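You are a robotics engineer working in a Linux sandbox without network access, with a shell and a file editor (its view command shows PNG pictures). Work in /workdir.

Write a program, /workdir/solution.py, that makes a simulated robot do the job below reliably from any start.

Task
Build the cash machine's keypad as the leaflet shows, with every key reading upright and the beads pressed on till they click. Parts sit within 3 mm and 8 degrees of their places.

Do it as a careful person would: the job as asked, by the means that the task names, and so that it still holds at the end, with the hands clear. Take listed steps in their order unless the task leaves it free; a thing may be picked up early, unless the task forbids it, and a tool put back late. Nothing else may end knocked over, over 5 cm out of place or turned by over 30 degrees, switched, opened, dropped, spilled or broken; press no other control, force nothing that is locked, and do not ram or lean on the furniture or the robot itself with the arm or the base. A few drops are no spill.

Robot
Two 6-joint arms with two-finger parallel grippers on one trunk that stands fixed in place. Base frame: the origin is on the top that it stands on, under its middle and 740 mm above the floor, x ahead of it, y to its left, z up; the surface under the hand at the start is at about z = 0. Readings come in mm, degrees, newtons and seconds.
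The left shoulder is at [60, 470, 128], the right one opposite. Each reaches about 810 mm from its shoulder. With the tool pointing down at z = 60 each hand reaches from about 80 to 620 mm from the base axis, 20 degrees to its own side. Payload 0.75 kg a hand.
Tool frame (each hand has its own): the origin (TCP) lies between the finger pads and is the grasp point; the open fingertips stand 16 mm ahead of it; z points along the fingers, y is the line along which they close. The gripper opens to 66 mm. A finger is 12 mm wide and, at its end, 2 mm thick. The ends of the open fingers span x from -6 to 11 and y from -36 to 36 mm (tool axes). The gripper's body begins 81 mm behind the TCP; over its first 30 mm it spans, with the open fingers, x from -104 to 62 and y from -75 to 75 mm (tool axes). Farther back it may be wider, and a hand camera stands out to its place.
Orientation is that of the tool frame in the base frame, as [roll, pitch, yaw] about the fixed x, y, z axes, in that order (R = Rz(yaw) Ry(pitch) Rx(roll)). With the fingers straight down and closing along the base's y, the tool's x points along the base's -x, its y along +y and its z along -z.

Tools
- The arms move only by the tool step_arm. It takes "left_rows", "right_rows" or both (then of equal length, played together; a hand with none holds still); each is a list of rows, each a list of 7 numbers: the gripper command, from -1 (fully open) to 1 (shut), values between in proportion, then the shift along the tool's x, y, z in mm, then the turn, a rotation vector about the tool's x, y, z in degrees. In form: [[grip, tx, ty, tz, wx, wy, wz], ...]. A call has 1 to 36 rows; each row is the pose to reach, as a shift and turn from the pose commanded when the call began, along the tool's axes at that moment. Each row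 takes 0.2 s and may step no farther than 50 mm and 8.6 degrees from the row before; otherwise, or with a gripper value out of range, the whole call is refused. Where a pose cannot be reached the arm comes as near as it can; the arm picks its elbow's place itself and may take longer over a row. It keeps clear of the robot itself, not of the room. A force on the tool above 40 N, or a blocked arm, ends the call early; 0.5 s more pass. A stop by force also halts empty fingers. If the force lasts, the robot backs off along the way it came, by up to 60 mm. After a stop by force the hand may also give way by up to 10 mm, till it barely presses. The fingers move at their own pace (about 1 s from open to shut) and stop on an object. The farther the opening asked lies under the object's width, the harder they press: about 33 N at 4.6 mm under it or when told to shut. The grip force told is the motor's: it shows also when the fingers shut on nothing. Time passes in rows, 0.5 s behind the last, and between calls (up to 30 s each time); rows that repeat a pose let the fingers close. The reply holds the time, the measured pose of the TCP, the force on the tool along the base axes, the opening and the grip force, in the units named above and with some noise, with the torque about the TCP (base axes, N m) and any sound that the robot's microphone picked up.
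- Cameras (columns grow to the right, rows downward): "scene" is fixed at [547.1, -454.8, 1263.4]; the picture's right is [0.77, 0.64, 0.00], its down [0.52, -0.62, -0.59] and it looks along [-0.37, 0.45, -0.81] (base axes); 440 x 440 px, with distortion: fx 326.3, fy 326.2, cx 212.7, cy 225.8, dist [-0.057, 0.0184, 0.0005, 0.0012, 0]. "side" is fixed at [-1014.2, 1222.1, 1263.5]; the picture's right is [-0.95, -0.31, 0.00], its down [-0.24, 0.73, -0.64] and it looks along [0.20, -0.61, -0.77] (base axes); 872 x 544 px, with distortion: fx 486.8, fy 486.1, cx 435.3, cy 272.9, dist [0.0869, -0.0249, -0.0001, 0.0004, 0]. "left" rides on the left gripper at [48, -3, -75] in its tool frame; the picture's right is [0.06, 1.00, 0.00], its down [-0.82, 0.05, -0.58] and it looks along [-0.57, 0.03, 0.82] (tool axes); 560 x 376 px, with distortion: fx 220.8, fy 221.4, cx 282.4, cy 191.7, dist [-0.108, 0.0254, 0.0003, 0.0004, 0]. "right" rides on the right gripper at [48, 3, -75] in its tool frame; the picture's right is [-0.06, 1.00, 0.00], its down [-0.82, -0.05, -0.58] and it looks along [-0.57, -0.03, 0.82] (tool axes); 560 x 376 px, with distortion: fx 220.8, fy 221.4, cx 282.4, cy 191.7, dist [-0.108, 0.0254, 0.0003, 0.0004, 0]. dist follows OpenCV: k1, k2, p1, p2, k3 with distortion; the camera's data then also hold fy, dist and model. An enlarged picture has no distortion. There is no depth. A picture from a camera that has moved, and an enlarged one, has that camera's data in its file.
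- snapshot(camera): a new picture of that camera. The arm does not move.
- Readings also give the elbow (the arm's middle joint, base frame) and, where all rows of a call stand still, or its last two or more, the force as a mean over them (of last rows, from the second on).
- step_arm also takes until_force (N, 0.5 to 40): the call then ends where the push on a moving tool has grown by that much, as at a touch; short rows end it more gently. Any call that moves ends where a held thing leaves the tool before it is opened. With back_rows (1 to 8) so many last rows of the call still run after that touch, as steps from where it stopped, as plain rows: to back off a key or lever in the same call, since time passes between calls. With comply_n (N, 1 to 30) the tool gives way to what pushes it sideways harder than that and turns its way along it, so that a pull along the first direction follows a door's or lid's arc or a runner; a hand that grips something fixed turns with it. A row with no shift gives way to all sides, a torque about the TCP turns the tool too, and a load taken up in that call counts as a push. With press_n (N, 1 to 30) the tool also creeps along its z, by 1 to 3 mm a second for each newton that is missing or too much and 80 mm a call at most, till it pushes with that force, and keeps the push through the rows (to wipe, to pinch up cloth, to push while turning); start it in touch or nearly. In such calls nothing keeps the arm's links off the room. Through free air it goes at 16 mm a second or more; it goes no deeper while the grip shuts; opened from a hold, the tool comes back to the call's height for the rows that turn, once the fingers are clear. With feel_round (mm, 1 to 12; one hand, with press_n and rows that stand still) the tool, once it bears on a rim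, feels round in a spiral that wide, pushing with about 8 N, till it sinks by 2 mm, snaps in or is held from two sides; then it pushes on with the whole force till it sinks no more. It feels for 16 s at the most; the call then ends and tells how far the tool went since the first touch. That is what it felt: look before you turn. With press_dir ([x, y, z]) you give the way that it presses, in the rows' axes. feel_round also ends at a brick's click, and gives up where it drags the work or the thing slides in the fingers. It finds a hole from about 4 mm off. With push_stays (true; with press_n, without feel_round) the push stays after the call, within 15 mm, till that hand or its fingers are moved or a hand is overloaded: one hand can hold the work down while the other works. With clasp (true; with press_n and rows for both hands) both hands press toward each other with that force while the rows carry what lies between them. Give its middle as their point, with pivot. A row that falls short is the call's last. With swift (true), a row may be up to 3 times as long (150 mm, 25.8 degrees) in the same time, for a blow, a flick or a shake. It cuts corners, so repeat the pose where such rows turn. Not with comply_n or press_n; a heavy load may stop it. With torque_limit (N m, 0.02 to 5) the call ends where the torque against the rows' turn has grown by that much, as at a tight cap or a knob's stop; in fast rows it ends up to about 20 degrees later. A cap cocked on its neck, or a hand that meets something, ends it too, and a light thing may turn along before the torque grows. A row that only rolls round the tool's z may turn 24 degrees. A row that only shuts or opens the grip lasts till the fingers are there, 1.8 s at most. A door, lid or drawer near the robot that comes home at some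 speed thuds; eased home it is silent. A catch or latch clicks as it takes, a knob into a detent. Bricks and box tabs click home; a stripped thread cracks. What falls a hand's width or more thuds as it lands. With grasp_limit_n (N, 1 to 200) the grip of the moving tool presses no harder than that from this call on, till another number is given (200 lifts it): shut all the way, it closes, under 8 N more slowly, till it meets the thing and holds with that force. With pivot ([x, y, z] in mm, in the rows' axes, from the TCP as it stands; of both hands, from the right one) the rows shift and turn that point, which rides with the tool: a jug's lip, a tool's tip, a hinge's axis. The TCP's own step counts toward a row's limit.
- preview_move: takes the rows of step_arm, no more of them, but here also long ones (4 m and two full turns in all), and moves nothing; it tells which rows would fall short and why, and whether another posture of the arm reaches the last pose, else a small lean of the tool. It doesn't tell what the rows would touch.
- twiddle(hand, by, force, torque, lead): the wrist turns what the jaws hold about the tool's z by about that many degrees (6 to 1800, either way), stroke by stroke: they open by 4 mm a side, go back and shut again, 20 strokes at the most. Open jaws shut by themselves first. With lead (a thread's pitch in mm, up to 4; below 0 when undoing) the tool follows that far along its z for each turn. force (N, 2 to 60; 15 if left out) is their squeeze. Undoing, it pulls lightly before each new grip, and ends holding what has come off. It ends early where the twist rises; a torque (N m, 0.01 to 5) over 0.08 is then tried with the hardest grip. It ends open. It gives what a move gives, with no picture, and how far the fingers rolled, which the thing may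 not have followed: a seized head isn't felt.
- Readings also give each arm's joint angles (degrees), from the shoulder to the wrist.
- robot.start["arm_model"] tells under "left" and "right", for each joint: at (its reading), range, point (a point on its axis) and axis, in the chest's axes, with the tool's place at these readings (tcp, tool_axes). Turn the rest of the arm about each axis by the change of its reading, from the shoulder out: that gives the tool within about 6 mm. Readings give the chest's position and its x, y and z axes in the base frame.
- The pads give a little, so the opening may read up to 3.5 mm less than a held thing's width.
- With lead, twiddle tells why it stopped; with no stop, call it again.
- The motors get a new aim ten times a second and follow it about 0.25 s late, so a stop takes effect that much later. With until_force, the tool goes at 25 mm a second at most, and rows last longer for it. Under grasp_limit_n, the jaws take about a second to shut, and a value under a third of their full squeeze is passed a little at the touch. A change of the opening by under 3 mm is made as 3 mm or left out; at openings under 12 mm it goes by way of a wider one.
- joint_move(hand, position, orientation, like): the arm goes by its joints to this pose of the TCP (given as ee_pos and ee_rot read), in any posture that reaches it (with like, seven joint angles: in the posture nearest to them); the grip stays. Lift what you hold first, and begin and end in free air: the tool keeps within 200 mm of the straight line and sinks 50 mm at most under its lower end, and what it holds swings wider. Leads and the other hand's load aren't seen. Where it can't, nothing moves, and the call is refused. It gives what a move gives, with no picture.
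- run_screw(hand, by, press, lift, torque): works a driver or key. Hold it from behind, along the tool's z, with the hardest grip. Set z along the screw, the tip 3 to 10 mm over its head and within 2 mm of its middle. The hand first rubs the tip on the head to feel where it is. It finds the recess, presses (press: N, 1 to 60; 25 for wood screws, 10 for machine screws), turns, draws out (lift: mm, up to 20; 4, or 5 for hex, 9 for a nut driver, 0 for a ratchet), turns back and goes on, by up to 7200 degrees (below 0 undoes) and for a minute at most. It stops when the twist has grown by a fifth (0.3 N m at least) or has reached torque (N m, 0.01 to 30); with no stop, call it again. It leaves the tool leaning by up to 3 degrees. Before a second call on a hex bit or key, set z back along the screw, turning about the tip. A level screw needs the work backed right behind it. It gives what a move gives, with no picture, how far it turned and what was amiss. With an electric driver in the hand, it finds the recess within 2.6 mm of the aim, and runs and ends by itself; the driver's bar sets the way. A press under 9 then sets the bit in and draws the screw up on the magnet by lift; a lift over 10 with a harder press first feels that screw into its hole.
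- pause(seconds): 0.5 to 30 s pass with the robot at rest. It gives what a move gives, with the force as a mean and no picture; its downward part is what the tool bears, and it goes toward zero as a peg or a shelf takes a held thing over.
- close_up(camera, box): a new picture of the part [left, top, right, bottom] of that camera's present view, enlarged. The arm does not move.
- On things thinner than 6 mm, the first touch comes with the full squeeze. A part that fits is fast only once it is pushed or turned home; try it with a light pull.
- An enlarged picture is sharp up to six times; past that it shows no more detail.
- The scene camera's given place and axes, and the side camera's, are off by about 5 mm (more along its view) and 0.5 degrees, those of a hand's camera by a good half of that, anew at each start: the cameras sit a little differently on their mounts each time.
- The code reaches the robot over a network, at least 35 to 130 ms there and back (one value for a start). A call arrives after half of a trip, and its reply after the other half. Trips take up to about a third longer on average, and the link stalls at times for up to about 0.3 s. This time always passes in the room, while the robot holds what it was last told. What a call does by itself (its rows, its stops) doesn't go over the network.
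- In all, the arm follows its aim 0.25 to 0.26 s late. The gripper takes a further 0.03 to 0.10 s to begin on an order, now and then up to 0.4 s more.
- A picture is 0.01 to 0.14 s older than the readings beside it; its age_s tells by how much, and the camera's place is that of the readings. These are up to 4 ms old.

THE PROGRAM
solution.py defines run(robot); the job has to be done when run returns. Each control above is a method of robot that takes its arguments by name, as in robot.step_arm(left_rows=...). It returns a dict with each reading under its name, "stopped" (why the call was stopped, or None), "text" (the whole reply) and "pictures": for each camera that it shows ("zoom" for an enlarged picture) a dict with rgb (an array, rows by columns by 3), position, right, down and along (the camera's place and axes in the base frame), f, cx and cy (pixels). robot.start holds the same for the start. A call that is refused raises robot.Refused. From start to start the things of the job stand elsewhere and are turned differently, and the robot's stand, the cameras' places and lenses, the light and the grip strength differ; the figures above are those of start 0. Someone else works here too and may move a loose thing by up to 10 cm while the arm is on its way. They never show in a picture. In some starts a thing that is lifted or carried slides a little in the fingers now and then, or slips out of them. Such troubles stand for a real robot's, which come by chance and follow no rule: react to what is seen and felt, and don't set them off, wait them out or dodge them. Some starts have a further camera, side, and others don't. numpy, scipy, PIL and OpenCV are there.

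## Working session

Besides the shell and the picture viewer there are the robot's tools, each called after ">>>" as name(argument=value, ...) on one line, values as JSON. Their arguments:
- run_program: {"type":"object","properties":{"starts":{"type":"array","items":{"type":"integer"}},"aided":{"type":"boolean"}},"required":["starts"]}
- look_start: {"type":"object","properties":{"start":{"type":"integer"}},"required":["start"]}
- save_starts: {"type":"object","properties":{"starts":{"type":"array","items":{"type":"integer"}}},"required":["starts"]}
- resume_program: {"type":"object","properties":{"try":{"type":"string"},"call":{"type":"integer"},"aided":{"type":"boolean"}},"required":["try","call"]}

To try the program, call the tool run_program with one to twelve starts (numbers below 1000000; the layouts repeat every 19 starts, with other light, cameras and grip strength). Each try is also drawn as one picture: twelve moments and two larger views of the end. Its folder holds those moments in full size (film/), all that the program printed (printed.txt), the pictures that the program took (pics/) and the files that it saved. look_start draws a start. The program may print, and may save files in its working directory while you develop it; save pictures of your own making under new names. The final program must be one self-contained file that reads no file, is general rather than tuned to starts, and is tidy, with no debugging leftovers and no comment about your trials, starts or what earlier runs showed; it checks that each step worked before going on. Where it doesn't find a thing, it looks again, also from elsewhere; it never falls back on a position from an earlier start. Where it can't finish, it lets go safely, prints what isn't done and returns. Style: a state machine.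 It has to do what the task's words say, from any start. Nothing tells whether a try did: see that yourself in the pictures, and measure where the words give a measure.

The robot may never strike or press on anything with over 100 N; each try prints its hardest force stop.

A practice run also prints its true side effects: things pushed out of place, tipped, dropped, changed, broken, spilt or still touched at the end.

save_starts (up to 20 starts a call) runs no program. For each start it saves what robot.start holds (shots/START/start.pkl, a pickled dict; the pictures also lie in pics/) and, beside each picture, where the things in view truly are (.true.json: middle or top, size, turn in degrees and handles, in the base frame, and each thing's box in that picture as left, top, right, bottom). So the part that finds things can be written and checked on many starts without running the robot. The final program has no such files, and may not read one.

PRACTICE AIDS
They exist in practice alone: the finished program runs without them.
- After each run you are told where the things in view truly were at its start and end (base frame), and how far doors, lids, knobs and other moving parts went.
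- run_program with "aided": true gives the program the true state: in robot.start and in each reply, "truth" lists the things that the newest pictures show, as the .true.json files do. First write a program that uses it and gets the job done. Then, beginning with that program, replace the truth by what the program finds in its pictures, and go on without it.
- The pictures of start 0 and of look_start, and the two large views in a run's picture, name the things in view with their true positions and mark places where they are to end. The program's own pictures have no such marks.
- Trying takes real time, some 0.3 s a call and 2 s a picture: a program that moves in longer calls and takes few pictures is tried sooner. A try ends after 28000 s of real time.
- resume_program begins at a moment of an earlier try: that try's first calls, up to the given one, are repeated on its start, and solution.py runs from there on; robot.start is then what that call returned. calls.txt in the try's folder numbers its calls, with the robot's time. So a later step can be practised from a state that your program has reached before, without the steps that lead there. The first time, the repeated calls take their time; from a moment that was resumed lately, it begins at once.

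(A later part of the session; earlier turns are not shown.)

```bash
cd /workdir; cat src/h_bench.py src/j_hands.py; cat dev/chaos.py dev/q17.py dev/stub.py dev/x3.py dev/final.sh
```

```text
# ---------------------------------------------------------------- the bench seen from above

class Chart:
    """A grid of cells over the bench; rows run along x."""

    LOW, HIGH = np.array([-60.0, -700]), np.array([760.0, 700])

    def __init__(self, cell):
        self.cell = cell
        self.shape = tuple(((self.HIGH - self.LOW) / cell).astype(int))

    def spots(self, cells):
        return self.LOW + self.cell * np.asarray(cells, float)

    def cells(self, points):
        return np.round((np.asarray(points)[..., :2] - self.LOW) / self.cell).astype(int)

    def fill(self, image, points, value):
        cv2.fillConvexPoly(image, cv2.convexHull(self.cells(points)[:, ::-1].astype(np.int32)), value)

    def mask(self, *hulls):
        image = np.zeros(self.shape, np.uint8)
        for points in hulls:
            self.fill(image, points, 1)
        return image > 0

    def share(self, views, height, mask_of, screens=()):
        """For each cell, the share of the views that show mask_of(view) at that height over it."""
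        total, weight = np.zeros((2,) + self.shape, np.float32)
        spots = self.spots(np.moveaxis(np.indices(self.shape), 0, -1))
        for view in views:
            rise = view.eye[2] - height
            distance = np.sqrt(((spots - view.eye[:2]) ** 2).sum(-1) + rise ** 2)
            near = distance < 1.7 * rise
            points = np.c_[spots[near], np.full(near.sum(), height)]
            uv = view.project(points)
            clear = view.free(uv) & (view.local(points)[:, 2] > 0.5 * distance[near])
            clear &= lookup(view.cover(*screens).astype(np.float32), uv) < 0.5
            trust = clear * (rise / distance[near]) ** 4
            total[near] += trust * lookup(mask_of(view).astype(np.float32), uv)
            weight[near] += trust
        return total / (weight + 1e-3)


def find_mat(views, chart):
    """Low and high corner of the mat, or None."""
    green = morph(chart.share(views, MAT_TOP, lambda view: view.colours.mat) > 0.5, cv2.MORPH_OPEN, 3)
    if green.sum() * chart.cell ** 2 < 40000:
        return None
    spots = chart.spots(np.argwhere(green))
    limits = np.percentile(spots, [0.1, 99.9], axis=0)
    for axis, end, reach in itertools.product((0, 1), (0, 1), (6.0, 3.0)):
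        ends = np.c_[limits, [MAT_TOP] * 2]
        ends[:, axis] = limits[end, axis]
        side = segment(*ends, np.eye(3)[axis] * (2 * end - 1), RISE, 4.0)
        moves = []
        for view in views:
            if (view.eye[axis] - limits[end, axis]) * (2 * end - 1) < 30:
                design, miss, found, _ = find_edges(view, np.eye(4), side, reach)
                found &= np.abs(design[:, 3 + axis]) > 0.6
                moves += list(miss[found] / design[found, 3 + axis])
        if len(moves) > 10:
            limits[end, axis] += np.median(moves)
    return limits


def find_plate(views, chart, card, holes, edges_of, heights):
    """Fit of a card plate as large as the frame, with or without the key holes, in a chart of card colour."""
    reach = int(145 / chart.cell)
    spots = np.moveaxis(np.indices((2 * reach + 1,) * 2) - reach, 0, -1) * chart.cell
    padded = cv2.copyMakeBorder(card, *(reach,) * 4, cv2.BORDER_CONSTANT)
    guesses = []
    for yaw in range(-180, 180, 6):
        local = spots @ turn(Z * yaw)[:2, :2]
        outside = (np.abs(local) - HALF["frame"][:2]).max(-1)
        in_holes = np.any([(np.abs(local - seat[:2]) < HALF[kind_of(name)][:2] - 2).all(-1)
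                           for name, seat in KEY_SEATS.items()], 0)
        body, rim = (outside < 0) & ~in_holes, (outside > 0) & (outside < 14)
        pattern = body / body.sum() - rim / rim.sum() + (-1 if holes else 1) * in_holes / in_holes.sum()
        score = cv2.matchTemplate(padded, pattern.astype(np.float32), cv2.TM_CCORR)
        guesses.append((score.max(), yaw, chart.spots(np.unravel_index(score.argmax(), score.shape))))
    _, yaw, spot = max(guesses, key=lambda guess: guess[0])
    views = sorted(views, key=lambda view: -view.free(view.project(apply(flat(*spot, 20), BASE_SOLID * 0.7))).sum()
                   * view.scale((*spot, 20)))[:5]
    fits = [fit_edges(views, flat(*spot, height, yaw + half_turn), edges_of, (0.1, 0.1, 5, 6, 6, 0.4), (9, 5, 3, 1.5))
            for half_turn in (0, 180) for height in heights]
    return max(fits, key=lambda fit: fit.support)


def bright_card(view):
    colours = view.colours
    card = colours.warm & ~colours.yellow & ~colours.red & ~view.hidden
    return card & (colours.light > 0.7 * np.percentile(colours.light[card], 85)) if card.any() else card


def coloured(view):
    """Pixels that are neither mat nor table; the grey round the switch's red button counts with it."""
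    colours = view.colours
    red = morph(colours.red & ~view.hidden, cv2.MORPH_OPEN, 1)
    return colours.warm | colours.lime | colours.black | morph(red, cv2.MORPH_DILATE, 5 * view.focal[0] / view.eye[2])


class Bench:
    """What is known of the bench. Its frame is the robot's, made square and level with the mat's ruling."""

    LEAFLET_GAP, LEAFLET_HALF, LEAFLET_SLOPE, LEAFLET_TOP = 38.0, 215.0, 1.88, 275.0

    def __init__(self):
        self.lines = None
        self.mat = None
        self.base = None
        self.parts = []
        self.chart = Chart(2.0)
        self.unexplained = np.zeros(self.chart.shape, bool)
        self.clutter = np.zeros(self.chart.shape, np.float32)
        self.fallen = None

    def anchor(self, views, grids):
        """Places the mat's heavy lines where the read camera poses put them on average."""
        phases = [np.exp(2j * np.pi * (view.eye[:2] - grid[0][:2, 3] + grid[2]) / (5 * GRID))
                  for view, grid in zip(views, grids) if grid and None not in grid[2]]
        if phases:
            self.lines = np.angle(np.sum(phases, 0)) / (2 * np.pi) * 5 * GRID

    def register(self, arm, reading, view, grid):
        """Corrects a view's camera and the arm's calibration by the mat's ruling; returns whether it could."""
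        expected = arm.calibration.true(reading) @ arm.mount
        view.camera = expected
        if grid is None or self.lines is None:
            return False
        camera, covariance, heavy = grid[0].copy(), grid[1], grid[2]
        doubt = moved_covariance(arm.calibration.doubt(reading), expected[:3, 3] - reading[:3, 3]) + covariance
        for axis in range(2):
            offset = camera[axis, 3] + self.lines[axis] - expected[axis, 3]
            nearest = wrap(offset, GRID)
            counted = nearest if heavy[axis] is None else wrap(offset - heavy[axis], 5 * GRID)
            sure = doubt[3 + axis, 3 + axis] < 1.5 ** 2
            if sure and abs(counted - nearest) > 1:
                arm.calibration.loosen()
                return False
            if heavy[axis] is None and not sure:
                return False
            camera[axis, 3] = expected[axis, 3] + counted
        surprise = step_to(camera, expected)
        if surprise @ np.linalg.solve(doubt, surprise) > 60:
            arm.calibration.loosen()
            return False
        tool = camera @ inverse(arm.mount)
        arm.calibration.learn(reading, tool, moved_covariance(covariance, tool[:3, 3] - camera[:3, 3]))
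        view.camera = arm.calibration.true(reading) @ arm.mount
        return True

    def top_plate(self):
        """Pose and edges of the frame if it is seated, else of the base; and the seated parts that stand above it."""
        frame = self.part("frame")
        if frame is None or not frame.seated:
            return self.base, base_edges, []
        return frame.pose, frame_edges, [solid for part in self.parts if part.seated and part.place[2] > frame.place[2] + 1
                                         for solid in part.solids()]

    def fit_plate(self, views, screens, prior, reaches):
        """Fit of the keypad's top plate to those of its edges that the screens do not hide, or None."""
        plate, edges_of, standing = self.top_plate()
        views = [view.masked(morph(view.cover(*screens, *standing), cv2.MORPH_DILATE, 0.5 * view.scale(plate[:3, 3])))
                 for view in views]
        starts = [step_to(shifted(self.base, Z * (plate[2, 3] - BASE_TOP)), plate), *SIDE_STEPS / 2]
        fit = best_fit(views, plate, edges_of, prior, reaches, starts, 0.9)
        log('   plate', fit.support, fit.seen, step_to(fit.pose, plate))  #dbg
        show(views[0], 'base' if edges_of is base_edges else 'frame', fit.pose)  #dbg
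        return fit if fit.support > 0.6 and fit.seen > 0.1 else None

    def register_by_plate(self, arm, view, screens):
        """Corrects a view's camera and the arm's calibration by the keypad's edges; returns whether it could."""
        fit = self.fit_plate([view], screens, (0.5, 0.5, 0.5, 3, 3, 1.5), (5, 3, 1.5, 1.0))
        if fit is None or fit.support < 0.7 or fit.seen < 0.2:
            return False
        tool = self.top_plate()[0] @ inverse(fit.pose) @ arm.tool
        covariance = 9 * moved_covariance(fit.covariance, tool[:3, 3] - fit.pose[:3, 3])
        if norm(step_to(tool, arm.tool)) > 2:
            arm.calibration.loosen()
        arm.calibration.learn(arm.reading, tool, covariance)
        view.camera = arm.tool @ arm.mount
        return True

    def part(self, name):
        return next((part for part in self.parts if part.name == name), None)

    def on_keypad(self, part):
        """Whether a loose part lies on the base."""
        return not part.seated and bool((np.abs(apply(inverse(self.base), part.place)) < HALF["frame"])[:2].all())

    def work_area(self, margin):
        (near, right), (far, left) = self.mat
        return self.chart.mask(np.array([(x, y) for x in (50, far + margin) for y in (right - margin, left + margin)]))

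    def map_plates(self, views):
        """Finds the mat and the base if they are not known yet, and the frame while it is loose."""
        if self.mat is None:
            self.mat = find_mat(views, self.chart)
            if self.mat is None:
                return
        coarse = Chart(4.0)
        card = coarse.share(views, BASE_TOP - 3, bright_card) * self.work_area(35)[::2, ::2][:coarse.shape[0]]
        frame = self.part("frame")
        if not (frame and frame.seated):
            free = card if self.base is None else card * ~coarse.mask(apply(self.base, BASE_SOLID))
            fit = find_plate(views, coarse, free, True, frame_edges, (FRAME_RACK + 3, MAT_TOP + 3))
            self.parts = [part for part in self.parts if part is not frame]
            if fit.support > 0.5:
                self.parts.append(Part("frame", fit.pose, "frame"))
                card *= ~coarse.mask(*self.parts[-1].solids())
        if self.base is None:
            fit = find_plate(views, coarse, card, False, base_edges, (BASE_TOP,))
            if fit.support > 0.65:
                self.base = flat(*fit.pose[:2, 3], BASE_TOP, yaw_of(fit.pose))

    def map_loose_things(self, views):
        """Charts where small things lie, and how high the large ones may be."""
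        plates = [apply(self.base, BASE_SOLID)] + [part.solids()[0] for part in self.parts if part.kind == "frame"]
        shares = [self.chart.share(views, height, coloured, plates) for height in (8, 19)]
        filled = morph(np.maximum(*shares) > 0.6, cv2.MORPH_CLOSE, 2) & (self.fixed_heights(self.chart) < 9)
        filled &= ~morph(self.chart.mask(*plates), cv2.MORPH_DILATE, 2)
        large = morph(filled, cv2.MORPH_OPEN, 14) & ~self.work_area(-25)
        for _ in range(4):
            large = morph(large, cv2.MORPH_DILATE, 1) & filled | large
        depth = cv2.distanceTransform(large.astype(np.uint8), cv2.DIST_L2, 3) * self.chart.cell
        self.clutter = np.where(large, np.minimum(18 + 2.0 * depth, 125), 0).astype(np.float32)
        self.unexplained = morph(filled & ~large & self.work_area(70), cv2.MORPH_OPEN, 1)
        for part in self.parts:
            self.explain(part)

    def suspect(self, points):
        """Marks the bench under some points as taken by something unknown."""
        self.unexplained |= self.chart.mask(points) & (self.fixed_heights(self.chart) <= MAT_TOP)

    def explain(self, part):
        covered = self.chart.mask(*part.solids())
        self.unexplained &= ~morph(covered, cv2.MORPH_DILATE, 4)
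        self.unexplained &= morph(self.unexplained, cv2.MORPH_OPEN, 2) | ~morph(covered, cv2.MORPH_DILATE, 10)

    def carve(self, view):
        """Clears the unexplained cells through which a view shows bare mat or table."""
        cells = np.argwhere(self.unexplained)
        spots = self.chart.spots(cells)
        points = np.c_[spots, self.ground(spots) + 5]
        uv, colours = view.project(points), view.colours
        table = colours.grey & ~morph(coloured(view), cv2.MORPH_DILATE, 4) & (colours.light < 250)
        bare = np.zeros(view.shape, bool)
        for mask, darkest in ((colours.mat, 0.4), (table, 0.7)):
            if mask.any():
                bare |= mask & (colours.light > darkest * np.median(colours.light[mask]))
        bare = morph(bare, cv2.MORPH_OPEN, 2)
        near = np.linalg.norm(points - view.eye, axis=1) < 1.4 * view.eye[2]
        self.unexplained[tuple(cells[near & view.free(uv) & (lookup(bare.astype(np.float32), uv) > 0.5)].T)] = False

    def leads(self):
        """Middles of the unexplained patches, with their radii."""
        depth = cv2.distanceTransform(self.unexplained.astype(np.uint8), cv2.DIST_L2, 5)
        depth, leads = blur(depth, 1.0) * self.chart.cell, []
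        while depth.max() > 3.0:
            row, column = np.unravel_index(depth.argmax(), depth.shape)
            leads.append((self.chart.spots((row, column)), float(depth.max())))
            cv2.circle(depth, (int(column), int(row)), int(max(depth.max() + 8, 15) / self.chart.cell), 0, -1)
        return leads

    def ground(self, spot):
        """Height of the mat or the table at a spot, or at several."""
        return MAT_TOP * ((spot[..., :2] > self.mat[0]) & (spot[..., :2] < self.mat[1])).all(-1)

    def levels(self, point):
        """Heights of the flat grounds on which a part near a point may lie, the likeliest first."""
        local = np.abs(apply(inverse(self.base), point)[:2]) - HALF["frame"][:2]
        framed = any(part.seated and part.kind == "frame" for part in self.parts)
        bench = [self.ground(point), MAT_TOP - self.ground(point)]
        keypad = [BASE_TOP + FRAME_THICKNESS, BASE_TOP] if framed else [BASE_TOP, BASE_TOP - POCKET_DEPTH]
        return bench if local.max() > 15 else bench[:1] + keypad[:1] if local.max() > 0 else keypad

    def fixed_heights(self, chart):
        """Height chart of the robot's own feet, the mat, the leaflet and the base with its jig."""
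        heights = np.zeros(chart.shape, np.float32)
        if self.base is not None:
            (near, right), (far, left) = self.mat
            chart.fill(heights, np.array([(near, right), (near, left), (far, right), (far, left)]), MAT_TOP)
            rows, columns = (chart.LOW[axis] + chart.cell * np.arange(chart.shape[axis]) for axis in range(2))
            wedge = np.clip((rows - far - self.LEAFLET_GAP) * self.LEAFLET_SLOPE, 0, self.LEAFLET_TOP)
            np.maximum(heights, wedge[:, None] * (np.abs(columns - self.base[1, 3]) < self.LEAFLET_HALF), out=heights)
            chart.fill(heights, apply(self.base, CORNERS * (85, 111, 0)), BASE_TOP - 8)
            chart.fill(heights, apply(self.base, BASE_SOLID), BASE_TOP)
            chart.fill(heights, apply(self.base, POCKET_MIDDLE + CORNERS * (*POCKET_HALF, 0)), BASE_TOP - POCKET_DEPTH)
            for peg in PEGS:
                chart.fill(heights, apply(self.base, peg + ring(4, 0)), BASE_TOP + PEG_HEIGHT)
        for foot in SHOULDER.values():
            chart.fill(heights, foot + ring(108, 0, 24), 35)
            chart.fill(heights, foot + ring(68, 0, 24), 170)
        chart.fill(heights, ring(52, 0, 24), 25)
        chart.fill(heights, ring(36, 0, 24), 900)
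        return heights

    def terrain(self, *without, caution=1.0):
        """All that stands on the bench, without some parts; with less caution the large things are taken to be lower."""
        chart = Chart(1.0)
        heights = self.fixed_heights(chart)
        others = np.maximum(self.clutter * caution, self.unexplained * np.float32(30 * (caution > 0)))
        np.maximum(heights, cv2.resize(others, chart.shape[::-1], interpolation=cv2.INTER_NEAREST), out=heights)
        things = np.zeros_like(heights)
        solids = [solid for part in self.parts if part not in without for solid in part.solids()]
        for solid in sorted(solids, key=lambda solid: solid[:, 2].max()):
            chart.fill(things, solid, float(solid[:, 2].max()))
        np.maximum(heights, things, out=heights)
        if self.fallen is not None:
            heights += 35 * chart.mask(self.fallen + ring(170, 0))
        return Terrain(chart, heights)


class Terrain:
    """The height of whatever stands on each spot of the bench."""

    def __init__(self, chart, heights):
        self.chart = chart
        self._spread = {0: heights}

    def heights(self, points, spread):
        """Greatest height within so many millimetres of each point."""
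        if spread not in self._spread:
            self._spread[spread] = cv2.dilate(self._spread[0], disc(spread))
        cells = np.clip(self.chart.cells(points), 0, np.array(self.chart.shape) - 1)
        return self._spread[spread][cells[..., 0], cells[..., 1]]

    def clearance(self, points, spread, floor=0.0):
        return (points[..., 2] - np.maximum(self.heights(points, spread), floor)).min(-1)

# ---------------------------------------------------------------- moving and looking

class Hands:
    """Both arms at the bench. One works while the other waits aside."""

    SURVEY = [(140, 330, -12), (245, 330, 0), (335, 330, 0), (400, 330, 12),
              (400, 110, 12), (335, 110, 0), (245, 110, 0), (150, 120, -12)]

    def __init__(self, robot, bench):
        self.link, self.bench = Link(robot), bench
        self.arms = [Arm(self.link, side) for side in ("left", "right")]
        self.busy = None

    def travel(self, arm, goal, load=np.zeros((0, 3)), terrain=None):
        if self.busy is not arm:
            self.rest()
        self.busy = arm
        floor = UNKNOWN_FLOOR if self.bench.base is None else TRAVEL_FLOOR
        legs = route(arm, goal, terrain or self.bench.terrain(), load, floor)
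        if legs is None:
            raise Trouble("no free way for the %s arm" % arm.side)
        for leg in legs:
            arm.follow(leg, 24.0 if len(load) else 36.0)

    def park(self, arm):
        self.busy = arm
        self.travel(arm, pose((270, arm.sign * 410, 210), DOWN))
        self.busy = None

    def rest(self):
        if self.busy:
            self.park(self.busy)

    def withdraw(self):
        """Draws the working hand back along its fingers, as far as it can go."""
        for distance in (STANDOFF, STANDOFF / 2):
            goal = self.busy.tool @ pose(-Z * distance)
            if self.busy.room(goal) > 0:
                self.busy.slide(goal, 8)
                return

    def glance(self, arm, screens=()):
        """A whole picture, which also tells where the hand truly is. The screens are what the hand holds."""
        view = arm.picture()
        before = arm.tool  #dbg
        view.registered = self.bench.register(arm, arm.reading, view, grid_pose(view))
        if view.registered and self.bench.unexplained.any():
            self.bench.carve(view)
        if not view.registered:
            self.bench.register_by_plate(arm, view, screens)
        log('   glance', arm.side, view.registered, step_to(arm.tool, before), arm.q.round())  #dbg
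        return view

    def survey(self, spin):
        """Pictures of the whole bench from above, the hands turned by spin; the first ones also calibrate the cameras."""
        shots = []
        for arm in sorted(self.arms, key=lambda arm: arm is not self.busy):
            self.park(arm)
            arm.open()
        for arm in self.arms:
            mine = []
            for x, y, lean in self.SURVEY:
                with contextlib.suppress(Trouble):
                    self.travel(arm, pose((x, arm.sign * y, 230), turn(Y * -lean) @ turn(Z * spin * arm.sign) @ DOWN))
                view = arm.picture()
                mine.append((arm, arm.reading, view))
            arm.mounted = arm.mounted or fit_mount(arm, [view for _, _, view in mine])
            shots += mine
        for arm, reading, view in shots:
            view.camera = arm.calibration.true(reading) @ arm.mount
        views = [view for _, _, view in shots]
        grids = [grid_pose(view) for view in views]
        if self.bench.lines is None:
            self.bench.anchor(views, grids)
        for shot, grid in zip(shots, grids):
            shot[2].registered = self.bench.register(*shot, grid)
        for arm, reading, view in shots:
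            if not view.registered:
                view.camera = arm.calibration.true(reading) @ arm.mount
        return views

    def look_at(self, point, radius, toward=None):
        """Goes where a camera sees the point well; returns a whole picture and an enlarged one."""
        terrain = self.bench.terrain()
        for arm, tool in itertools.islice(viewpoints(self.arms, point, terrain, toward, self.busy), 4):
            try:
                self.travel(arm, tool, terrain=terrain)
            except Trouble:
                continue
            arm.open()
            return self.glance(arm), arm.picture(point, radius)
        raise Trouble("no way to look at a spot")
"""development only: lets go of parts in mid-carry, to practise finding them again"""
import core,os,pickle,gzip,re,copy,cv2
from core import *
from devlog import D,log
RNG=np.random.default_rng(abs(hash(os.getcwd()))%10**6)
def install(job,decide):
    plain=core.Hands.travel
    def travel(self,arm,goal,load=np.zeros((0,3)),terrain=None):
        if not(len(load) and job.hold and decide(job)): return plain(self,arm,goal,load,terrain)
        legs=route(arm,goal,terrain,load,TRAVEL_FLOOR)
        if legs is None: return plain(self,arm,goal,load,terrain)
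        k=max(range(len(legs)),key=lambda i:norm(tool_at(arm.side,legs[i][0])[:2,3]-tool_at(arm.side,legs[i][-1])[:2,3]))
        for leg in legs[:k]: arm.follow(leg,24.)
        path=legs[k]; m=60 if job.part.kind=='frame' else 5
        on=[i for i,q in enumerate(path) if (np.abs(apply(inverse(job.bench.base),tool_at(arm.side,q)[:3,3]))[:2]<HALF['frame'][:2]+m).all()]
        cut=max(int(RNG.choice(on or [len(path)//2]))-1,1)
        arm.follow(path[:cut],24.)
        arm.grip=float(1-2*min(job.hold.origin.grasp.width+7,66)/66)
        with contextlib.suppress(Trouble): arm.follow(path[cut:cut+3] or path[-1:],24.)
        arm.send([arm.aim]*3)
        log('CHAOS drop',job.part.kind,job.hold.frame[:3,3]); job.dropped=getattr(job,'dropped',0)+1
        raise Trouble('chaos')
    core.Hands.travel=travel
def pack(v):
    jpg=cv2.imencode('.jpg',v.rgb.astype(np.uint8)[...,::-1],[cv2.IMWRITE_JPEG_QUALITY,97,cv2.IMWRITE_JPEG_SAMPLING_FACTOR,cv2.IMWRITE_JPEG_SAMPLING_FACTOR_444])[1]
    return jpg,v.focal,v.centre,v.lens,v.camera,cv2.imencode('.png',v.hidden.astype(np.uint8))[1],v.registered
def unpack(t):
    jpg,f,c,lens,cam,hid,reg=t
    v=core.View(dict(rgb=cv2.imdecode(jpg,1)[...,::-1],f=f[0],fy=f[1],cx=c[0]+.5,cy=c[1]+.5,dist=lens),cam); v.hidden=cv2.imdecode(hid,0)>0; v.registered=reg
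    return v
def save(bench,kind,frame,wides,closes,truth=None):
    os.makedirs('drops',exist_ok=True); n=len(os.listdir('drops'))
    with gzip.open('drops/%d.pkl'%n,'wb',1) as f: pickle.dump((bench,kind,frame,[pack(v) for v in wides],[pack(v) for v in closes],truth),f)
def loadcase(fn):
    b,k,f,w,c,t=pickle.load(gzip.open(fn)); b.fallen=None
    return b,k,f,[unpack(x) for x in w],[unpack(x) for x in c],t
def record(job,part,frame):
    hands,bench=job.hands,job.bench
    bench.parts=[p for p in bench.parts if p is not part]
    middle=apply(frame,np.concatenate(SOLIDS[part.kind]).mean(0)); bench.fallen=middle
    point=np.r_[middle[:2],bench.levels(middle)[0]+10]; W,C,toward=[],[],None; truth=[]
    for k in range(4):
        try: w,c=hands.look_at(point,70,toward)
        except Trouble: break
        W.append(w);C.append(c); truth=hands.link.call('snapshot',camera='scene').get('truth') if k==3 else truth
        toward=unit(turn(Z*120*len(C))@unit((C[0].eye-point)*(1,1,0))+1.2*Z)
    save(bench,part.kind,frame,W,C,truth)
from ck import *
import chaos,glob,time
from devlog import sheet,overlay
ims,names=[],[]; kind=sys.argv[1]; use=sys.argv[2]; GT={}
for fn in sorted(glob.glob('/workdir/runs/023_start*/drops/*.pkl')):
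    if 'start0/' in fn: continue
    b,k,f,W,C,t=chaos.loadcase(fn)
    if k!=kind: continue
    tr=[x for x in t if k in x['name']][0]; mid=np.array([v for a,v in tr.items() if a in('middle','position','centre','center','pos','at','xyz','place')][0])
    V=(C if use=='c' else W)[:3]; t0=time.time()
    F=fallen_poses(k,V,b.terrain(),f,60); out=[]
    for s,g in F[:8]:
        fit=fit_edges(V,g,part_edges(k),(4,4,4,3,3,3),(2,1.2,.8,.5)); m=apply(fit.pose,(-33.5,0,1) if k=='stick' else 0*Z)
        out.append((s,fit.support,norm(m-mid-(4,2,0)),fit.pose))
    print(fn[18:-12],'%.0fs'%(time.time()-t0),' '.join('%.2f/%.2f/%.0f'%o[:3] for o in out),flush=True)
    best=max(out,key=lambda o:o[0]*o[1]); ims.append(overlay(V[1 if k=='stick' else 0],k,best[3])); names.append(fn[18:-4])
sheet(ims,4,350,names=names)
import sys
sys.path.insert(0,'/workdir/dev')
from runner import run
import traceback,core,chaos
from core import *
from devlog import D,Wrap,log
def run(robot):
    D.f=open('log.txt','w'); job=Job(Wrap(robot))
    chaos.install(job,lambda j:j.move.final and j.step in('stick','frame') and j.stance is j.move.put)
    def lose(self,part,place):
        if not hasattr(self,'lastframe'): return plain(self,part,place)
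        f=self.lastframe; del self.lastframe
        chaos.record(self,part,f); log('RECORDED',part.kind)
        if part.kind=='frame': return State.END
        self.bench.fallen=None; self.bench.clutter[self.bench.chart.mask(apply(self.bench.base,BASE_SOLID))]=52
        part.seated=True; part.pose=self.bench.base@seat_of('stick'); self.bench.parts.append(part)
        self.bench.clutter[:]=np.where(self.bench.clutter==52,0,self.bench.clutter)
        return State.CHOOSE
    def recover(self):
        if self.hold: self.lastframe=self.hold.frame
        return rec(self)
    plain,rec=Job.lose,Job.recover; Job.lose=lose; Job.recover=recover
    try: job.run()
    except Exception: traceback.print_exc(file=D.f)
#!/bin/sh
# builds the self-contained solution.py
cd /workdir && sh dev/build.sh && grep -v '#dbg$' dev/core.py > solution.py && python3 -c "import ast;ast.parse(open('solution.py').read())" && grep -nE "log\(|show\(|checkpoint|dbg" solution.py | grep -v "np.log\|math.log"; wc solution.py
```

```bash
cd /workdir; cat src/e_edges.py; cat dev/ck.py dev/runner.py; grep -n "stick" runs/019_start16/log.txt | head -20
```

```text
# ---------------------------------------------------------------- fitting a pose to edges

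LINE, FALL, RISE, STEP = range(4)


@dataclass
class Edges:
    """Points on curves of a body, with the direction across each curve and what is seen there:
    a dark LINE, a FALL or RISE of brightness in that direction, or any STEP of colour."""
    points: np.ndarray
    across: np.ndarray
    along: np.ndarray
    look: np.ndarray

    def __add__(self, other):
        return Edges(*(np.concatenate(pair) for pair in zip(vars(self).values(), vars(other).values())))

    def __getitem__(self, chosen):
        return Edges(*(values[chosen] for values in vars(self).values()))


def segment(start, end, across, look, spacing=2.0):
    start, end = np.array(start, float), np.array(end, float)
    count = max(2, int(norm(end - start) / spacing))
    points = start + (end - start) * ((np.arange(count) + 0.5) / count)[:, None]
    return Edges(points, np.tile(across, (count, 1)).astype(float), np.tile(unit(end - start), (count, 1)),
                 np.full(count, look))


def rectangle(middle, half, look, corner=0.0, spacing=2.0):
    """The straight sides of a level rectangle; across points outward."""
    sides = []
    for out, way, depth, length in ((X, Y, *half), (-X, Y, *half), (Y, X, *half[::-1]), (-Y, X, *half[::-1])):
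        centre = np.array(middle, float) + out * depth
        sides.append(segment(centre - way * (length - corner), centre + way * (length - corner), out, look, spacing))
    return sum(sides[1:], sides[0])


def circle(middle, radius, look, count=20):
    turns = np.arange(count) * 2 * np.pi / count
    out = np.c_[np.cos(turns), np.sin(turns), np.zeros(count)]
    return Edges(middle + out * radius, out, np.cross(Z, out), np.full(count, look))


def find_edges(view, frame, edges, reach):
    """Searches across each edge point. Returns rows of equations for a step of the pose (right side in mm),
    which points found an edge, and which were in sight."""
    points = apply(frame, edges.points)
    uv = view.project(points)
    moves = np.stack([view.project(points + 0.5 * axis) - uv for axis in np.eye(3)], 1) * 2
    along = np.einsum("ni,nij->nj", edges.along @ frame[:3, :3].T, moves)
    across = np.einsum("ni,nij->nj", edges.across @ frame[:3, :3].T, moves)
    normal = unit(np.c_[-along[:, 1], along[:, 0]])
    normal *= np.where((normal * across).sum(1) < 0, -1, 1)[:, None]
    scale = view.focal[0] / np.maximum(view.local(points)[:, 2], 20)
    typical = float(np.median(scale))
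    sigma = max(0.9, 0.22 * typical)
    pad = int(6 * sigma) + 1
    span = int(2 * max(reach * typical, 2.0))
    offsets = np.arange(-span - pad, span + pad + 1) / 2
    samples = (uv[:, None, None] + normal[:, None, None] * offsets[None, None, :, None]
               + along[:, None, None] * np.linspace(-0.8, 0.8, 5)[None, :, None, None])
    in_sight = view.free(samples[:, 2, [pad // 2, span + pad, -pad // 2]]).all(1)
    profile = lookup(view.rgb, samples).mean(1)
    profile /= profile.mean(1, keepdims=True) + 6
    slope = gaussian_filter1d(profile, 2 * sigma, axis=1, order=1) * 5 * sigma
    grey = np.float32([0.4, 0.45, 0.15])
    trough = gaussian_filter1d(profile @ grey, 2 * sigma, axis=1, order=2) * 10 * sigma ** 2
    tint = np.linalg.norm(slope - slope.mean(-1, keepdims=True), axis=-1)
    responses = np.stack([trough, -slope @ grey, slope @ grey, np.hypot(slope @ grey, 3 * tint)])
    response = responses[edges.look, np.arange(len(uv)), pad - 1:len(offsets) - pad + 1]
    offsets = offsets[pad:-pad]
    middle = response[:, 1:-1]
    peaks = (middle >= response[:, :-2]) & (middle > response[:, 2:])
    merit = np.where(peaks, np.minimum(middle, 0.5 + 0.2 * middle), 0) * np.exp(-(2 * offsets / span) ** 2)
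    best, row = merit.argmax(1), np.arange(len(uv))
    before, top, after = (response[row, best + k] for k in range(3))
    miss = (offsets[best] + 0.25 * np.clip((after - before) / (2 * top - before - after + 1e-9), -1, 1)) / scale
    found = in_sight & (merit[row, best] > 0.02) & (top > np.where(edges.look == LINE, 0.08, 0.05))
    shift = np.einsum("nij,nj->ni", moves, normal) / scale[:, None]
    return np.c_[np.radians(np.cross(points - frame[:3, 3], shift)), shift], miss, found, in_sight


@dataclass
class Fit:
    pose: np.ndarray
    support: float
    seen: float
    covariance: np.ndarray = None


def fit_edges(views, frame, edges_of, prior, reaches, anchor=None):
    """Moves a pose until its edges lie on those of the pictures. edges_of(view, pose) gives the visible
    edges; prior is the covariance (or the spreads) of the pose about the anchor, or about where it starts."""
    anchor = frame if anchor is None else anchor
    stiffness = np.linalg.inv(prior) if np.ndim(prior) == 2 else np.diag(1 / np.square(np.array(prior, float)))
    for reach in reaches:
        parts = [find_edges(view, frame, edges_of(view, frame), reach) for view in views]
        design, miss, found, in_sight = (np.concatenate(column) for column in zip(*parts))
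        pull, step = stiffness @ step_to(anchor, frame), np.zeros(6)
        grain = max(0.15, 0.35 / min(view.scale(frame[:3, 3]) for view in views))
        for spread in np.geomspace(reach, max(reach / 5, grain), 5):
            weights = found / (1 + ((miss - design @ step) / spread) ** 2) ** 2 / max(grain, reach / 8) ** 2
            normal = design.T @ (design * weights[:, None]) + stiffness
            step = np.linalg.solve(normal, design.T @ (weights * miss) + pull)
        frame = nudged(frame, step)
    agreeing = found & (np.abs(miss - design @ step) < 2.5 * grain)
    return Fit(frame, agreeing.sum() / max(in_sight.sum(), 1), in_sight.mean(), np.linalg.inv(normal))


def best_fit(views, frame, edges_of, prior, reaches, starts, enough):
    """The best of the fits that start at a pose and at these steps from it; one with enough support ends the search."""
    best = None
    for start in (np.zeros(6), *starts):
        fit = fit_edges(views, nudged(frame, start), edges_of, prior, reaches, frame)
        if best is None or fit.support > best.support + 0.03:
            best = fit
        if best.support > enough:
            break
    return best


def finger_edges(opening):
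    """The outline that the fingertips show to their camera."""
    edges = []
    for sign in (-1, 1):
        def corner(back, x, y):
            section = finger_section(back)
            return section[x], sign * (opening / 2 - 0.1 + section[y]), TIP - back
        edges += [segment(corner(0, 0, 2), corner(0, 1, 2), -sign * Y, RISE, 0.7)[1:-1],
                  segment(corner(1, 0, 2), corner(30, 0, 2), -sign * Y, RISE, 1.5),
                  segment(corner(1, 1, 3), corner(22, 1, 3), X, RISE, 1.5)]
    return sum(edges[1:], edges[0])


def fit_mount(arm, views):
    """Corrects the camera's place on the hand by where it sees the open fingers; returns whether it could."""
    edges = finger_edges(arm.opening)
    for view in views:
        view.camera, view.hidden = arm.mount, np.zeros(view.shape, bool)
    fits = [fit_edges(views[1::3], pose(start), lambda *_: edges, (0.4, 0.4, 0.4, 4, 4, 4), (5, 3, 2, 1, 0.7), np.eye(4))
            for start in ((0, 0, 0), (4, 3, 0), (4, -3, 0), (-4, 3, 0), (-4, -3, 0))]
    best = max(fits, key=lambda fit: fit.support)
    if best.support > 0.7:
        arm.mount = inverse(best.pose) @ arm.mount
    hidden = finger_mask(views[0], arm.mount, arm.opening)
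    for view in views:
        view.hidden = hidden
    return best.support > 0.7
import sys,pickle,gzip; sys.path.insert(0,'/workdir/dev')
from core import *
class Mock:
    class Refused(Exception): pass
    def preview_move(s,**k): return {'text':'all rows fine'}
def ck(run,call):
    job,state,_=pickle.load(gzip.open('/workdir/runs/%s/ck/%d.pkl'%(run,call)))
    __import__('patch').attach(job,Mock())
    return job,state
np.set_printoptions(precision=1,suppress=True,linewidth=170)
import os,sys,pickle,gzip,traceback,json,shutil
def run(robot,resume=None):
    from devlog import D,Wrap,log
    import core
    D.f=open('log.txt','w'); w=Wrap(robot)
    try:
        if resume:
            job,state,D.calls=pickle.load(gzip.open('/workdir/runs/%s/ck/%d.pkl'%resume))
            __import__('patch').attach(job,w)
            job.run(state)
        else: core.Job(w).run()
    except Exception: traceback.print_exc(file=D.f); traceback.print_exc()
    import resource; log('END calls',D.calls,'t',D.t,'MB',resource.getrusage(0).ru_maxrss//1024)
80:   shapes [('stick', np.float64(0.48))]
82:  found stick stick [458.4 28.2 16.1] yaw -78.01 tilt 6.10
179: move stick left [429.7 -37.3 15.5] cost 43.02 lean -20.00 18.96 gaps 7 7 caution 1.00
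180:== PICK stick call 145 t 217 cpu 35
184:   refit stick 0.91 0.76 0.98 [-1.5 -0.2 0.2 1.2 -3.8 -0.7]
194:   refit stick 0.89 0.73 0.99 [0.5 0.1 0.5 0.3 -1.7 -0.3]
197:== STAGE stick call 158 t 240 cpu 36
202:   refit stick 0.89 0.72 0.98 [0.2 0.0 0.0 0.1 -0.1 -0.0]
209:== CHOOSE stick call 167 t 252 cpu 36
210: move stick right final cost 5.65 lean 0.00 0.00 gaps 7 5 caution 1.00
211:== PICK stick call 167 t 252 cpu 36
217:   refit stick 0.93 0.62 0.96 [0.0 1.3 0.0 -1.5 1.0 0.7]
229:   refit stick 0.91 0.56 0.99 [0.9 0.5 0.2 -3.9 6.6 0.7]
232:== SEAT stick call 180 t 272 cpu 37
237:== RECOVER stick call 182 t 278 cpu 38
252:== CHOOSE stick call 195 t 299 cpu 44
253:== SURVEY stick call 195 t 299 cpu 44
366:== CHOOSE stick call 315 t 541 cpu 93
367:NO MOVE stick []
368:== SURVEY stick call 315 t 541 cpu 93
```

```bash
cd /workdir; cat src/k_grasp.py src/i_plan.py
```

```text
# ---------------------------------------------------------------- planning grasps

STEEPEST_PUT = 40


@dataclass(eq=False)
class Grasp:
    """The tool's pose in a part's frame, the width between the fingers, and the lean from the part's axis."""
    tool: np.ndarray
    width: float
    lean: float
    cost: float


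@dataclass(eq=False)
class Stance:
    """A way for an arm to take or leave a part that has the pose frame; gap is the fingers' room on each side."""
    arm: Arm
    grasp: Grasp
    frame: np.ndarray
    gap: float
    cost: float

    @property
    def tool(self):
        return self.frame @ self.grasp.tool

    @property
    def opening(self):
        return min(self.grasp.width + 2 * self.gap, FULL_OPENING)


@dataclass
class Move:
    """One carry of a part: to its seat, or to a free spot from which it can go on."""
    pick: Stance
    put: Stance
    cost: float
    final: bool


def grasps_at(tip, axis, width, leans, cost, backs=(0, 2.5), down=-Z):
    """Grasps with the fingertips at a point of a part, closing along an axis, leaning about it from the way down."""
    grasps = []
    for closing, lean, back in itertools.product((axis, -axis), sorted({*leans, *np.negative(leans)}), backs):
        along = turn(closing * lean) @ down
        tool = pose(tip - (TIP + back) * along, np.c_[np.cross(closing, along), closing, along])
        grasps.append(Grasp(tool, width, math.copysign(round(angle(along, -Z)), lean), cost + 2 * back))
    return grasps


@functools.cache
def grasps_of(kind):
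    """Ways to hold a kind of part: by its sides or, where it lies, by its top and bottom."""
    half, leans = HALF[kind], (0, 10, 20, 30, 40, 50, 60, 75, 90, 105, 117, 130, 140)
    if kind == "frame":
        webs = 2 * (KEY_PITCH - HALF["key"][0] - PLAY)
        return [grasp for seat, axis, cost in (("5", X, 4), ("5", Y, 4), ("6", X, 0))
                for grasp in grasps_at((0, KEY_SEATS[seat][1], -1.5), axis, webs, (0, 8, 16), cost, (0, 1))]
    if kind == "stick":
        grasps = grasps_at(-Z, Y, 18, leans[:5], 0)
        grasps += [grasp for y in (-3, 3) for grasp in grasps_at((0, y, -4.5), X, 30, (62,), 10, (0,)) if y * grasp.tool[1, 2] < 0]
    elif kind == "bead":
        grasps = [grasp for yaw in range(0, 180, 30) for grasp in grasps_at(0 * Z, turn(Z * yaw) @ X, 17, leans, 5, (-2.5, 0))]
    else:
        grasps = [grasp for axis in (X, Y) for grasp in grasps_at(0.5 * Z, axis, 2 * half @ axis, leans, 0.3 * (half @ axis - half[1]))]
    heights = np.concatenate(SOLIDS[kind])[:, 2]
    for down in (Y, -Y) if kind == "stick" else (X, -X, Y, -Y):
        grasps += grasps_at(Z * (heights.max() + heights.min()) / 2, Z, np.ptp(heights), (0, 15, 30), 15, (0,), down)
    return grasps


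def symmetries(kind):
    """Turns of a part after which it looks and fits the same."""
    return [pose(axes=turn(Z * yaw)) for yaw in range(0, 360, {"bead": 30, "switch": 90}.get(kind, 360))]


def strain(arm, tools):
    """How awkward tool poses are for an arm; endless where they are out of the question."""
    spare, guard = room(arm.side, *joints_for(arm.side, tools)), foot_room(arm.side, tools)
    lean = np.degrees(np.arccos(np.clip(-tools[..., 2, 2], -1, 1)))
    cost = 0.2 * lean + 0.004 * lean ** 2 + (10 - spare).clip(0) + 0.2 * (30 - guard).clip(0)
    return np.where((spare > -4) & (guard > -25) & (lean < 52), cost, np.inf)


class Planner:
    """Finds the moves that bring a part to its seat, given what stands on the bench and which stances have failed.
    It can take some parts as gone, and keep the spots on which it leaves the part far from a place."""

    def __init__(self, arms, bench, part, failed=(), caution=1.0, gone=(), avoid=None):
        self.arms, self.bench, self.part, self.failed, self.avoid = arms, bench, part, failed, avoid
        self.terrain = bench.terrain(part, *gone, caution=caution)
        self.checked = {}

    def stance(self, arm, grasp, frame):
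        """The stance with the most room for the fingers, or None if the hand does not fit or reach there."""
        tool = frame @ grasp.tool
        key = (arm.side, grasp.width, *np.round(tool[:3], 2).ravel())
        if key not in self.checked:
            self.checked[key] = self._finger_room(arm, tool, grasp.width)
        if self.checked[key] is None:
            return None
        gap, cost = self.checked[key]
        cost += 25 * sum(other.arm is arm and norm(step_to(other.tool, tool)) < 14 for other in self.failed)
        return Stance(arm, grasp, frame, gap, cost + float(strain(arm, tool)))

    def _finger_room(self, arm, tool, width):
        way = [tool @ pose(-Z * back) for back in (0, 6, 13, 22, STANDOFF)]
        body = np.concatenate([apply(frame, hand_points(width + 10)[1]) for frame in way[::4]])
        tight = next((cost for spread, cost in ((14, 0), (7, 8)) if self.terrain.clearance(body, spread) > spread / 2), None)
        if tight is None:
            return None
        for gap, spread, cost in ((7, 5, 0), (5, 3, 2), (4, 2, 5), (3, 1, 10)):
            tips = np.concatenate([apply(frame, hand_points(min(width + 2 * gap, FULL_OPENING))[0]) for frame in way]
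                                  + [apply(tool, hand_points(width)[0])])
            clearance = self.terrain.clearance(tips, spread)
            if clearance > 0.9:
                spare = min(arm.room(frame) for frame in (tool, way[-1], shifted(tool, STANDOFF * Z)))
                if spare > 1.5 and arm.clears_foot(way[::-1]):
                    return gap, tight + cost + 2 * max(3 - clearance, 0) + max(6 - spare, 0)
                return None
        return None

    def stances(self, frames, steepest=180):
        """All stances at a part in one of these poses."""
        grasps = [grasp for grasp in grasps_of(self.part.kind) if abs(grasp.lean) <= steepest]
        tools = np.array([grasp.tool for grasp in grasps])
        found = [self.stance(arm, grasps[index], frame) for arm in self.arms for frame in frames
                 for index in np.flatnonzero(strain(arm, frame @ tools) < np.inf)]
        return [stance for stance in found if stance]

    def move(self, seat):
        """The best next move of the part toward a seat (None: only stand it upright), or None."""
        picks = self.stances([self.part.pose @ symmetry for symmetry in symmetries(self.part.kind)])
        puts = [] if seat is None else self.stances([shifted(seat, Z)], steepest=30)
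        for put in puts:
            put.cost += 0.02 * put.grasp.lean ** 2 + 2 * put.grasp.cost
        by_grasp = {(put.arm, put.grasp): put for put in puts}
        moves = [Move(pick, put, pick.cost + put.cost, True) for pick in picks
                 if (put := by_grasp.get((pick.arm, pick.grasp)))]
        best = min(moves, key=lambda move: move.cost, default=None)
        if not picks or self.part.kind == "frame" or (best and best.cost < 35 + min(put.cost for put in puts)):
            return best
        anyhow = [Stance(arm, grasp, None, 0, grasp.cost) for arm in self.arms for grasp in grasps_of(self.part.kind)]
        onward = puts or [stance for stance in anyhow if stance.grasp.lean == 0]
        upright = [pick for pick in picks if abs(pick.grasp.lean) <= 62]
        staged = self._staged(upright, onward, [np.eye(3)])
        if best or staged:
            return min(filter(None, (best, staged)), key=lambda move: move.cost)
        lying = [turn(way * 90) for way in (X, -X, Y, -Y)][:2 if self.part.kind == "stick" else 4]
        return self._staged(picks, [stance for stance in anyhow if 50 <= abs(stance.grasp.lean) <= 62], lying)

    def _free_spots(self, attitudes):
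        """Poses on open mat in which the part could be left."""
        (near, right), (far, left) = self.bench.mat
        spots = [(x, y, 0) for x in np.arange(near + 20, far - 19, 20.0) for y in np.arange(right + 20, left - 19, 20.0)]
        spots = np.array(spots)[self.terrain.heights(np.array(spots), 24) <= MAT_TOP]
        if self.avoid is not None:
            spots = spots[np.linalg.norm(spots - self.avoid, axis=1) > 130]
        points, frames = load_points(self.part.kind), []
        for attitude, yaw in itertools.product(attitudes, range(0, 360, 30 if len(attitudes) == 1 else 90)):
            axes = turn(Z * yaw) @ attitude
            turned = points @ axes.T
            free = self.terrain.heights(spots[:, None] + turned, 8).max(1) <= MAT_TOP
            frames += [pose(spot + Z * (MAT_TOP - turned[:, 2].min()), axes) for spot in spots[free]]
        return np.array(frames).reshape(-1, 4, 4)

    def _tipped(self, grasp, attitude):
        """Change of a part's pose in which it is put down tipped, to fall level, where the hand would lean too far."""
        excess = abs(grasp.lean) - STEEPEST_PUT
        if excess <= 0 or attitude[2, 2] < 1:
            return np.eye(4)
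        axes = turn(grasp.tool[:3, 1] * -math.copysign(excess, grasp.lean))
        points = SOLIDS[self.part.kind][0]
        return pose(Z * (points[:, 2].min() - (points @ axes[2]).min()), axes)

    def _staged(self, picks, onward, attitudes):
        """The best move to a free spot at which one of the onward stances can take the part up."""
        frames = self._free_spots(attitudes)
        picks, onward = cheapest(picks, 40), cheapest(onward, 40)
        if not (picks and onward and len(frames)):
            return None
        tips = [self._tipped(pick.grasp, attitudes[0]) for pick in picks]
        first = np.array([pick.cost + pick.grasp.cost + strain(pick.arm, frames @ (tip @ pick.grasp.tool))
                          for pick, tip in zip(picks, tips)])
        second = np.array([stance.cost + strain(stance.arm, frames @ stance.grasp.tool) for stance in onward])
        extra = 25 + 0.02 * np.linalg.norm(frames[:, :3, 3] - self.part.place, axis=1)
        extra += 8 * (self.terrain.heights(frames[:, :3, 3], 40) > MAT_TOP)
        total, best = first.min(0) + second.min(0) + extra, None
        for index in np.argsort(total)[:400]:
            if total[index] == np.inf or (best and total[index] > best.cost - 3):
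                break
            frame = frames[index]
            puts = [(picks[k].cost + picks[k].grasp.cost + put.cost, picks[k], put) for k in np.argsort(first[:, index])[:3]
                    if first[k, index] < np.inf and (put := self.stance(picks[k].arm, picks[k].grasp, frame @ tips[k]))]
            takes = [onward[k].cost + take.cost for k in np.argsort(second[:, index])[:3]
                     if puts and second[k, index] < np.inf and (take := self.stance(onward[k].arm, onward[k].grasp, frame))]
            if takes:
                cost, pick, put = min(puts, key=lambda option: option[0])
                if best is None or cost + min(takes) + extra[index] < best.cost:
                    best = Move(pick, put, cost + min(takes) + extra[index], False)
        return best


def cheapest(stances, count):
    """So many of the cheapest stances that differ in arm or grasp, taken in turn from each arm and lean."""
    groups = {}
    for stance in sorted(stances, key=lambda stance: stance.cost + stance.grasp.cost):
        groups.setdefault((stance.arm, stance.grasp.lean), {}).setdefault(stance.grasp, stance)
    turns = itertools.zip_longest(*(group.values() for group in groups.values()))
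    return [stance for row in turns for stance in row if stance][:count]


@functools.cache
def load_points(kind):
    """Points all over a part."""
    return np.concatenate([box_points(solid.min(0), solid.max(0), 12) for solid in SOLIDS[kind]])

# ---------------------------------------------------------------- planning ways and viewpoints

TRAVEL_FLOOR, UNKNOWN_FLOOR = 30.0, 130.0
STANDOFF = 40.0


@functools.lru_cache(maxsize=256)
def hand_points(opening):
    """Points on the fingertips, and on the rest of the hand."""
    return (finger_points(opening, (0, 3, 6, 10, 15, 21, 28)),
            np.concatenate([finger_points(opening, (36, 45, 55, 66, 78)), HAND_BODY]))


def route(arm, goal, terrain, load, floor):
    """Legs of a joint path that keeps the hand and its load just over the terrain, or None."""
    points = np.concatenate([*hand_points(arm.opening), load])
    end = arm.joints(goal)[0]
    count = int(max(np.abs(end - arm.q)[:3].max() / 1.3, np.abs(end - arm.q)[3:].max() / 6)) + 3
    readings = [tool_at(arm.side, q) for q in np.linspace(arm.q, end, count)]
    errors = np.linspace(arm.calibration.error(readings[0]), arm.calibration.error(readings[-1]), count)
    tools = np.array([nudged(reading, error) for reading, error in zip(readings, errors)])
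    tools[:, 2, 3] = np.linspace(tools[0, 2, 3], tools[-1, 2, 3], count)
    strides = [norm(step[3:5]) + norm(step[:3]) for step in map(step_to, tools[1:], tools)]
    way = np.r_[0, np.cumsum(strides)]
    bulge = np.sin(np.linspace(0, np.pi, count))[:, None].clip(0) ** 0.7
    inward = unit((SHOULDER[arm.side] - tools[count // 2, :3, 3]) * (1, 1, 0))
    for spread, margin in ((12, 11), (7, 7), (3, 3)):
        ways = []
        for detour in (0 * X, -45 * X, 45 * X, 50 * inward, -100 * X, 120 * inward):
            places = tools[:, :3, 3] + bulge * detour
            swept = np.einsum("nij,mj->nmi", tools[:, :3, :3], points) + places[:, None]
            need = places[:, 2] + np.maximum(margin - terrain.clearance(swept, spread, floor), 0)
            lift = (need - places[:, 2] - 0.8 * np.abs(way[:, None] - way)).max(1).clip(0)
            places[:, 2] += lift
            ways.append((lift.max() + 0.3 * norm(detour), places))
        for _, places in sorted(ways, key=lambda option: option[0]):
            readings = np.array([nudged(pose(place, tool[:3, :3]), -error) for place, tool, error in zip(places, tools, errors)])
            path, stretch = joints_for(arm.side, readings)
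            rooms, guards = room(arm.side, path, stretch), foot_room(arm.side, readings)
            least = min(0.0, rooms[0] if places[0, 2] < tools[0, 2, 3] + 1 else 0.0) - 0.7
            if rooms.min() > least and guards.min() > min(20, *foot_room(arm.side, tools[[0, -1]])) - 6 \
                    and np.abs(np.diff(path, axis=0)).max() < 45:
                legs = [list(np.linspace(arm.q, path[0], 5)[1:]), list(path[1:]), list(np.linspace(path[-1], end, 5)[1:])]
                if places[-1, 2] < tools[-1, 2, 3] + 4:
                    legs[1:] = [legs[1] + [end]]
                return legs if places[0, 2] > tools[0, 2, 3] + 4 else legs[1:]
    return None


def viewpoints(arms, point, terrain, toward=None, busy=None):
    """Arms and tool poses from which a camera sees the point well, the best first.
    The camera lies in the direction toward, or steeply above."""
    options = []
    for arm, yaw, lean in itertools.product(arms, range(0, 360, 30), (-20, 0, 20, 35)):
        axes = turn(Z * yaw) @ turn(Y * -lean) @ DOWN
        for aside, distance in ((0, 75), (-50, 70), (40, 75), (0, 125), (-70, 120), (-100, 190), (0, 200)):
            tool = pose(point - axes @ (aside, 0, distance), axes)
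            q, stretch = joints_for(arm.side, tool)
            if room(arm.side, q, stretch) > 0 and foot_room(arm.side, tool) > 25:
                sight = apply(tool, arm.mount[:3, 3]) - point
                off = abs(angle(sight, Z) - 20) if toward is None else angle(sight, toward)
                cost = off + 0.12 * norm(sight) + 0.05 * np.abs(q - arm.q).max() + 0.1 * abs(lean)
                options.append((cost + (0 if arm is busy else 12), arm, tool))
    points = np.concatenate(hand_points(FULL_OPENING))
    for _, arm, tool in sorted(options, key=lambda option: option[0]):
        ray = np.linspace(point + 10 * Z, apply(tool, arm.mount[:3, 3]), 12)[3:]
        if terrain.clearance(apply(tool, points), 12, TRAVEL_FLOOR) > 14 and terrain.clearance(ray, 0) > 0 \
                and arm.room(tool) > 2:
            yield arm, tool
```

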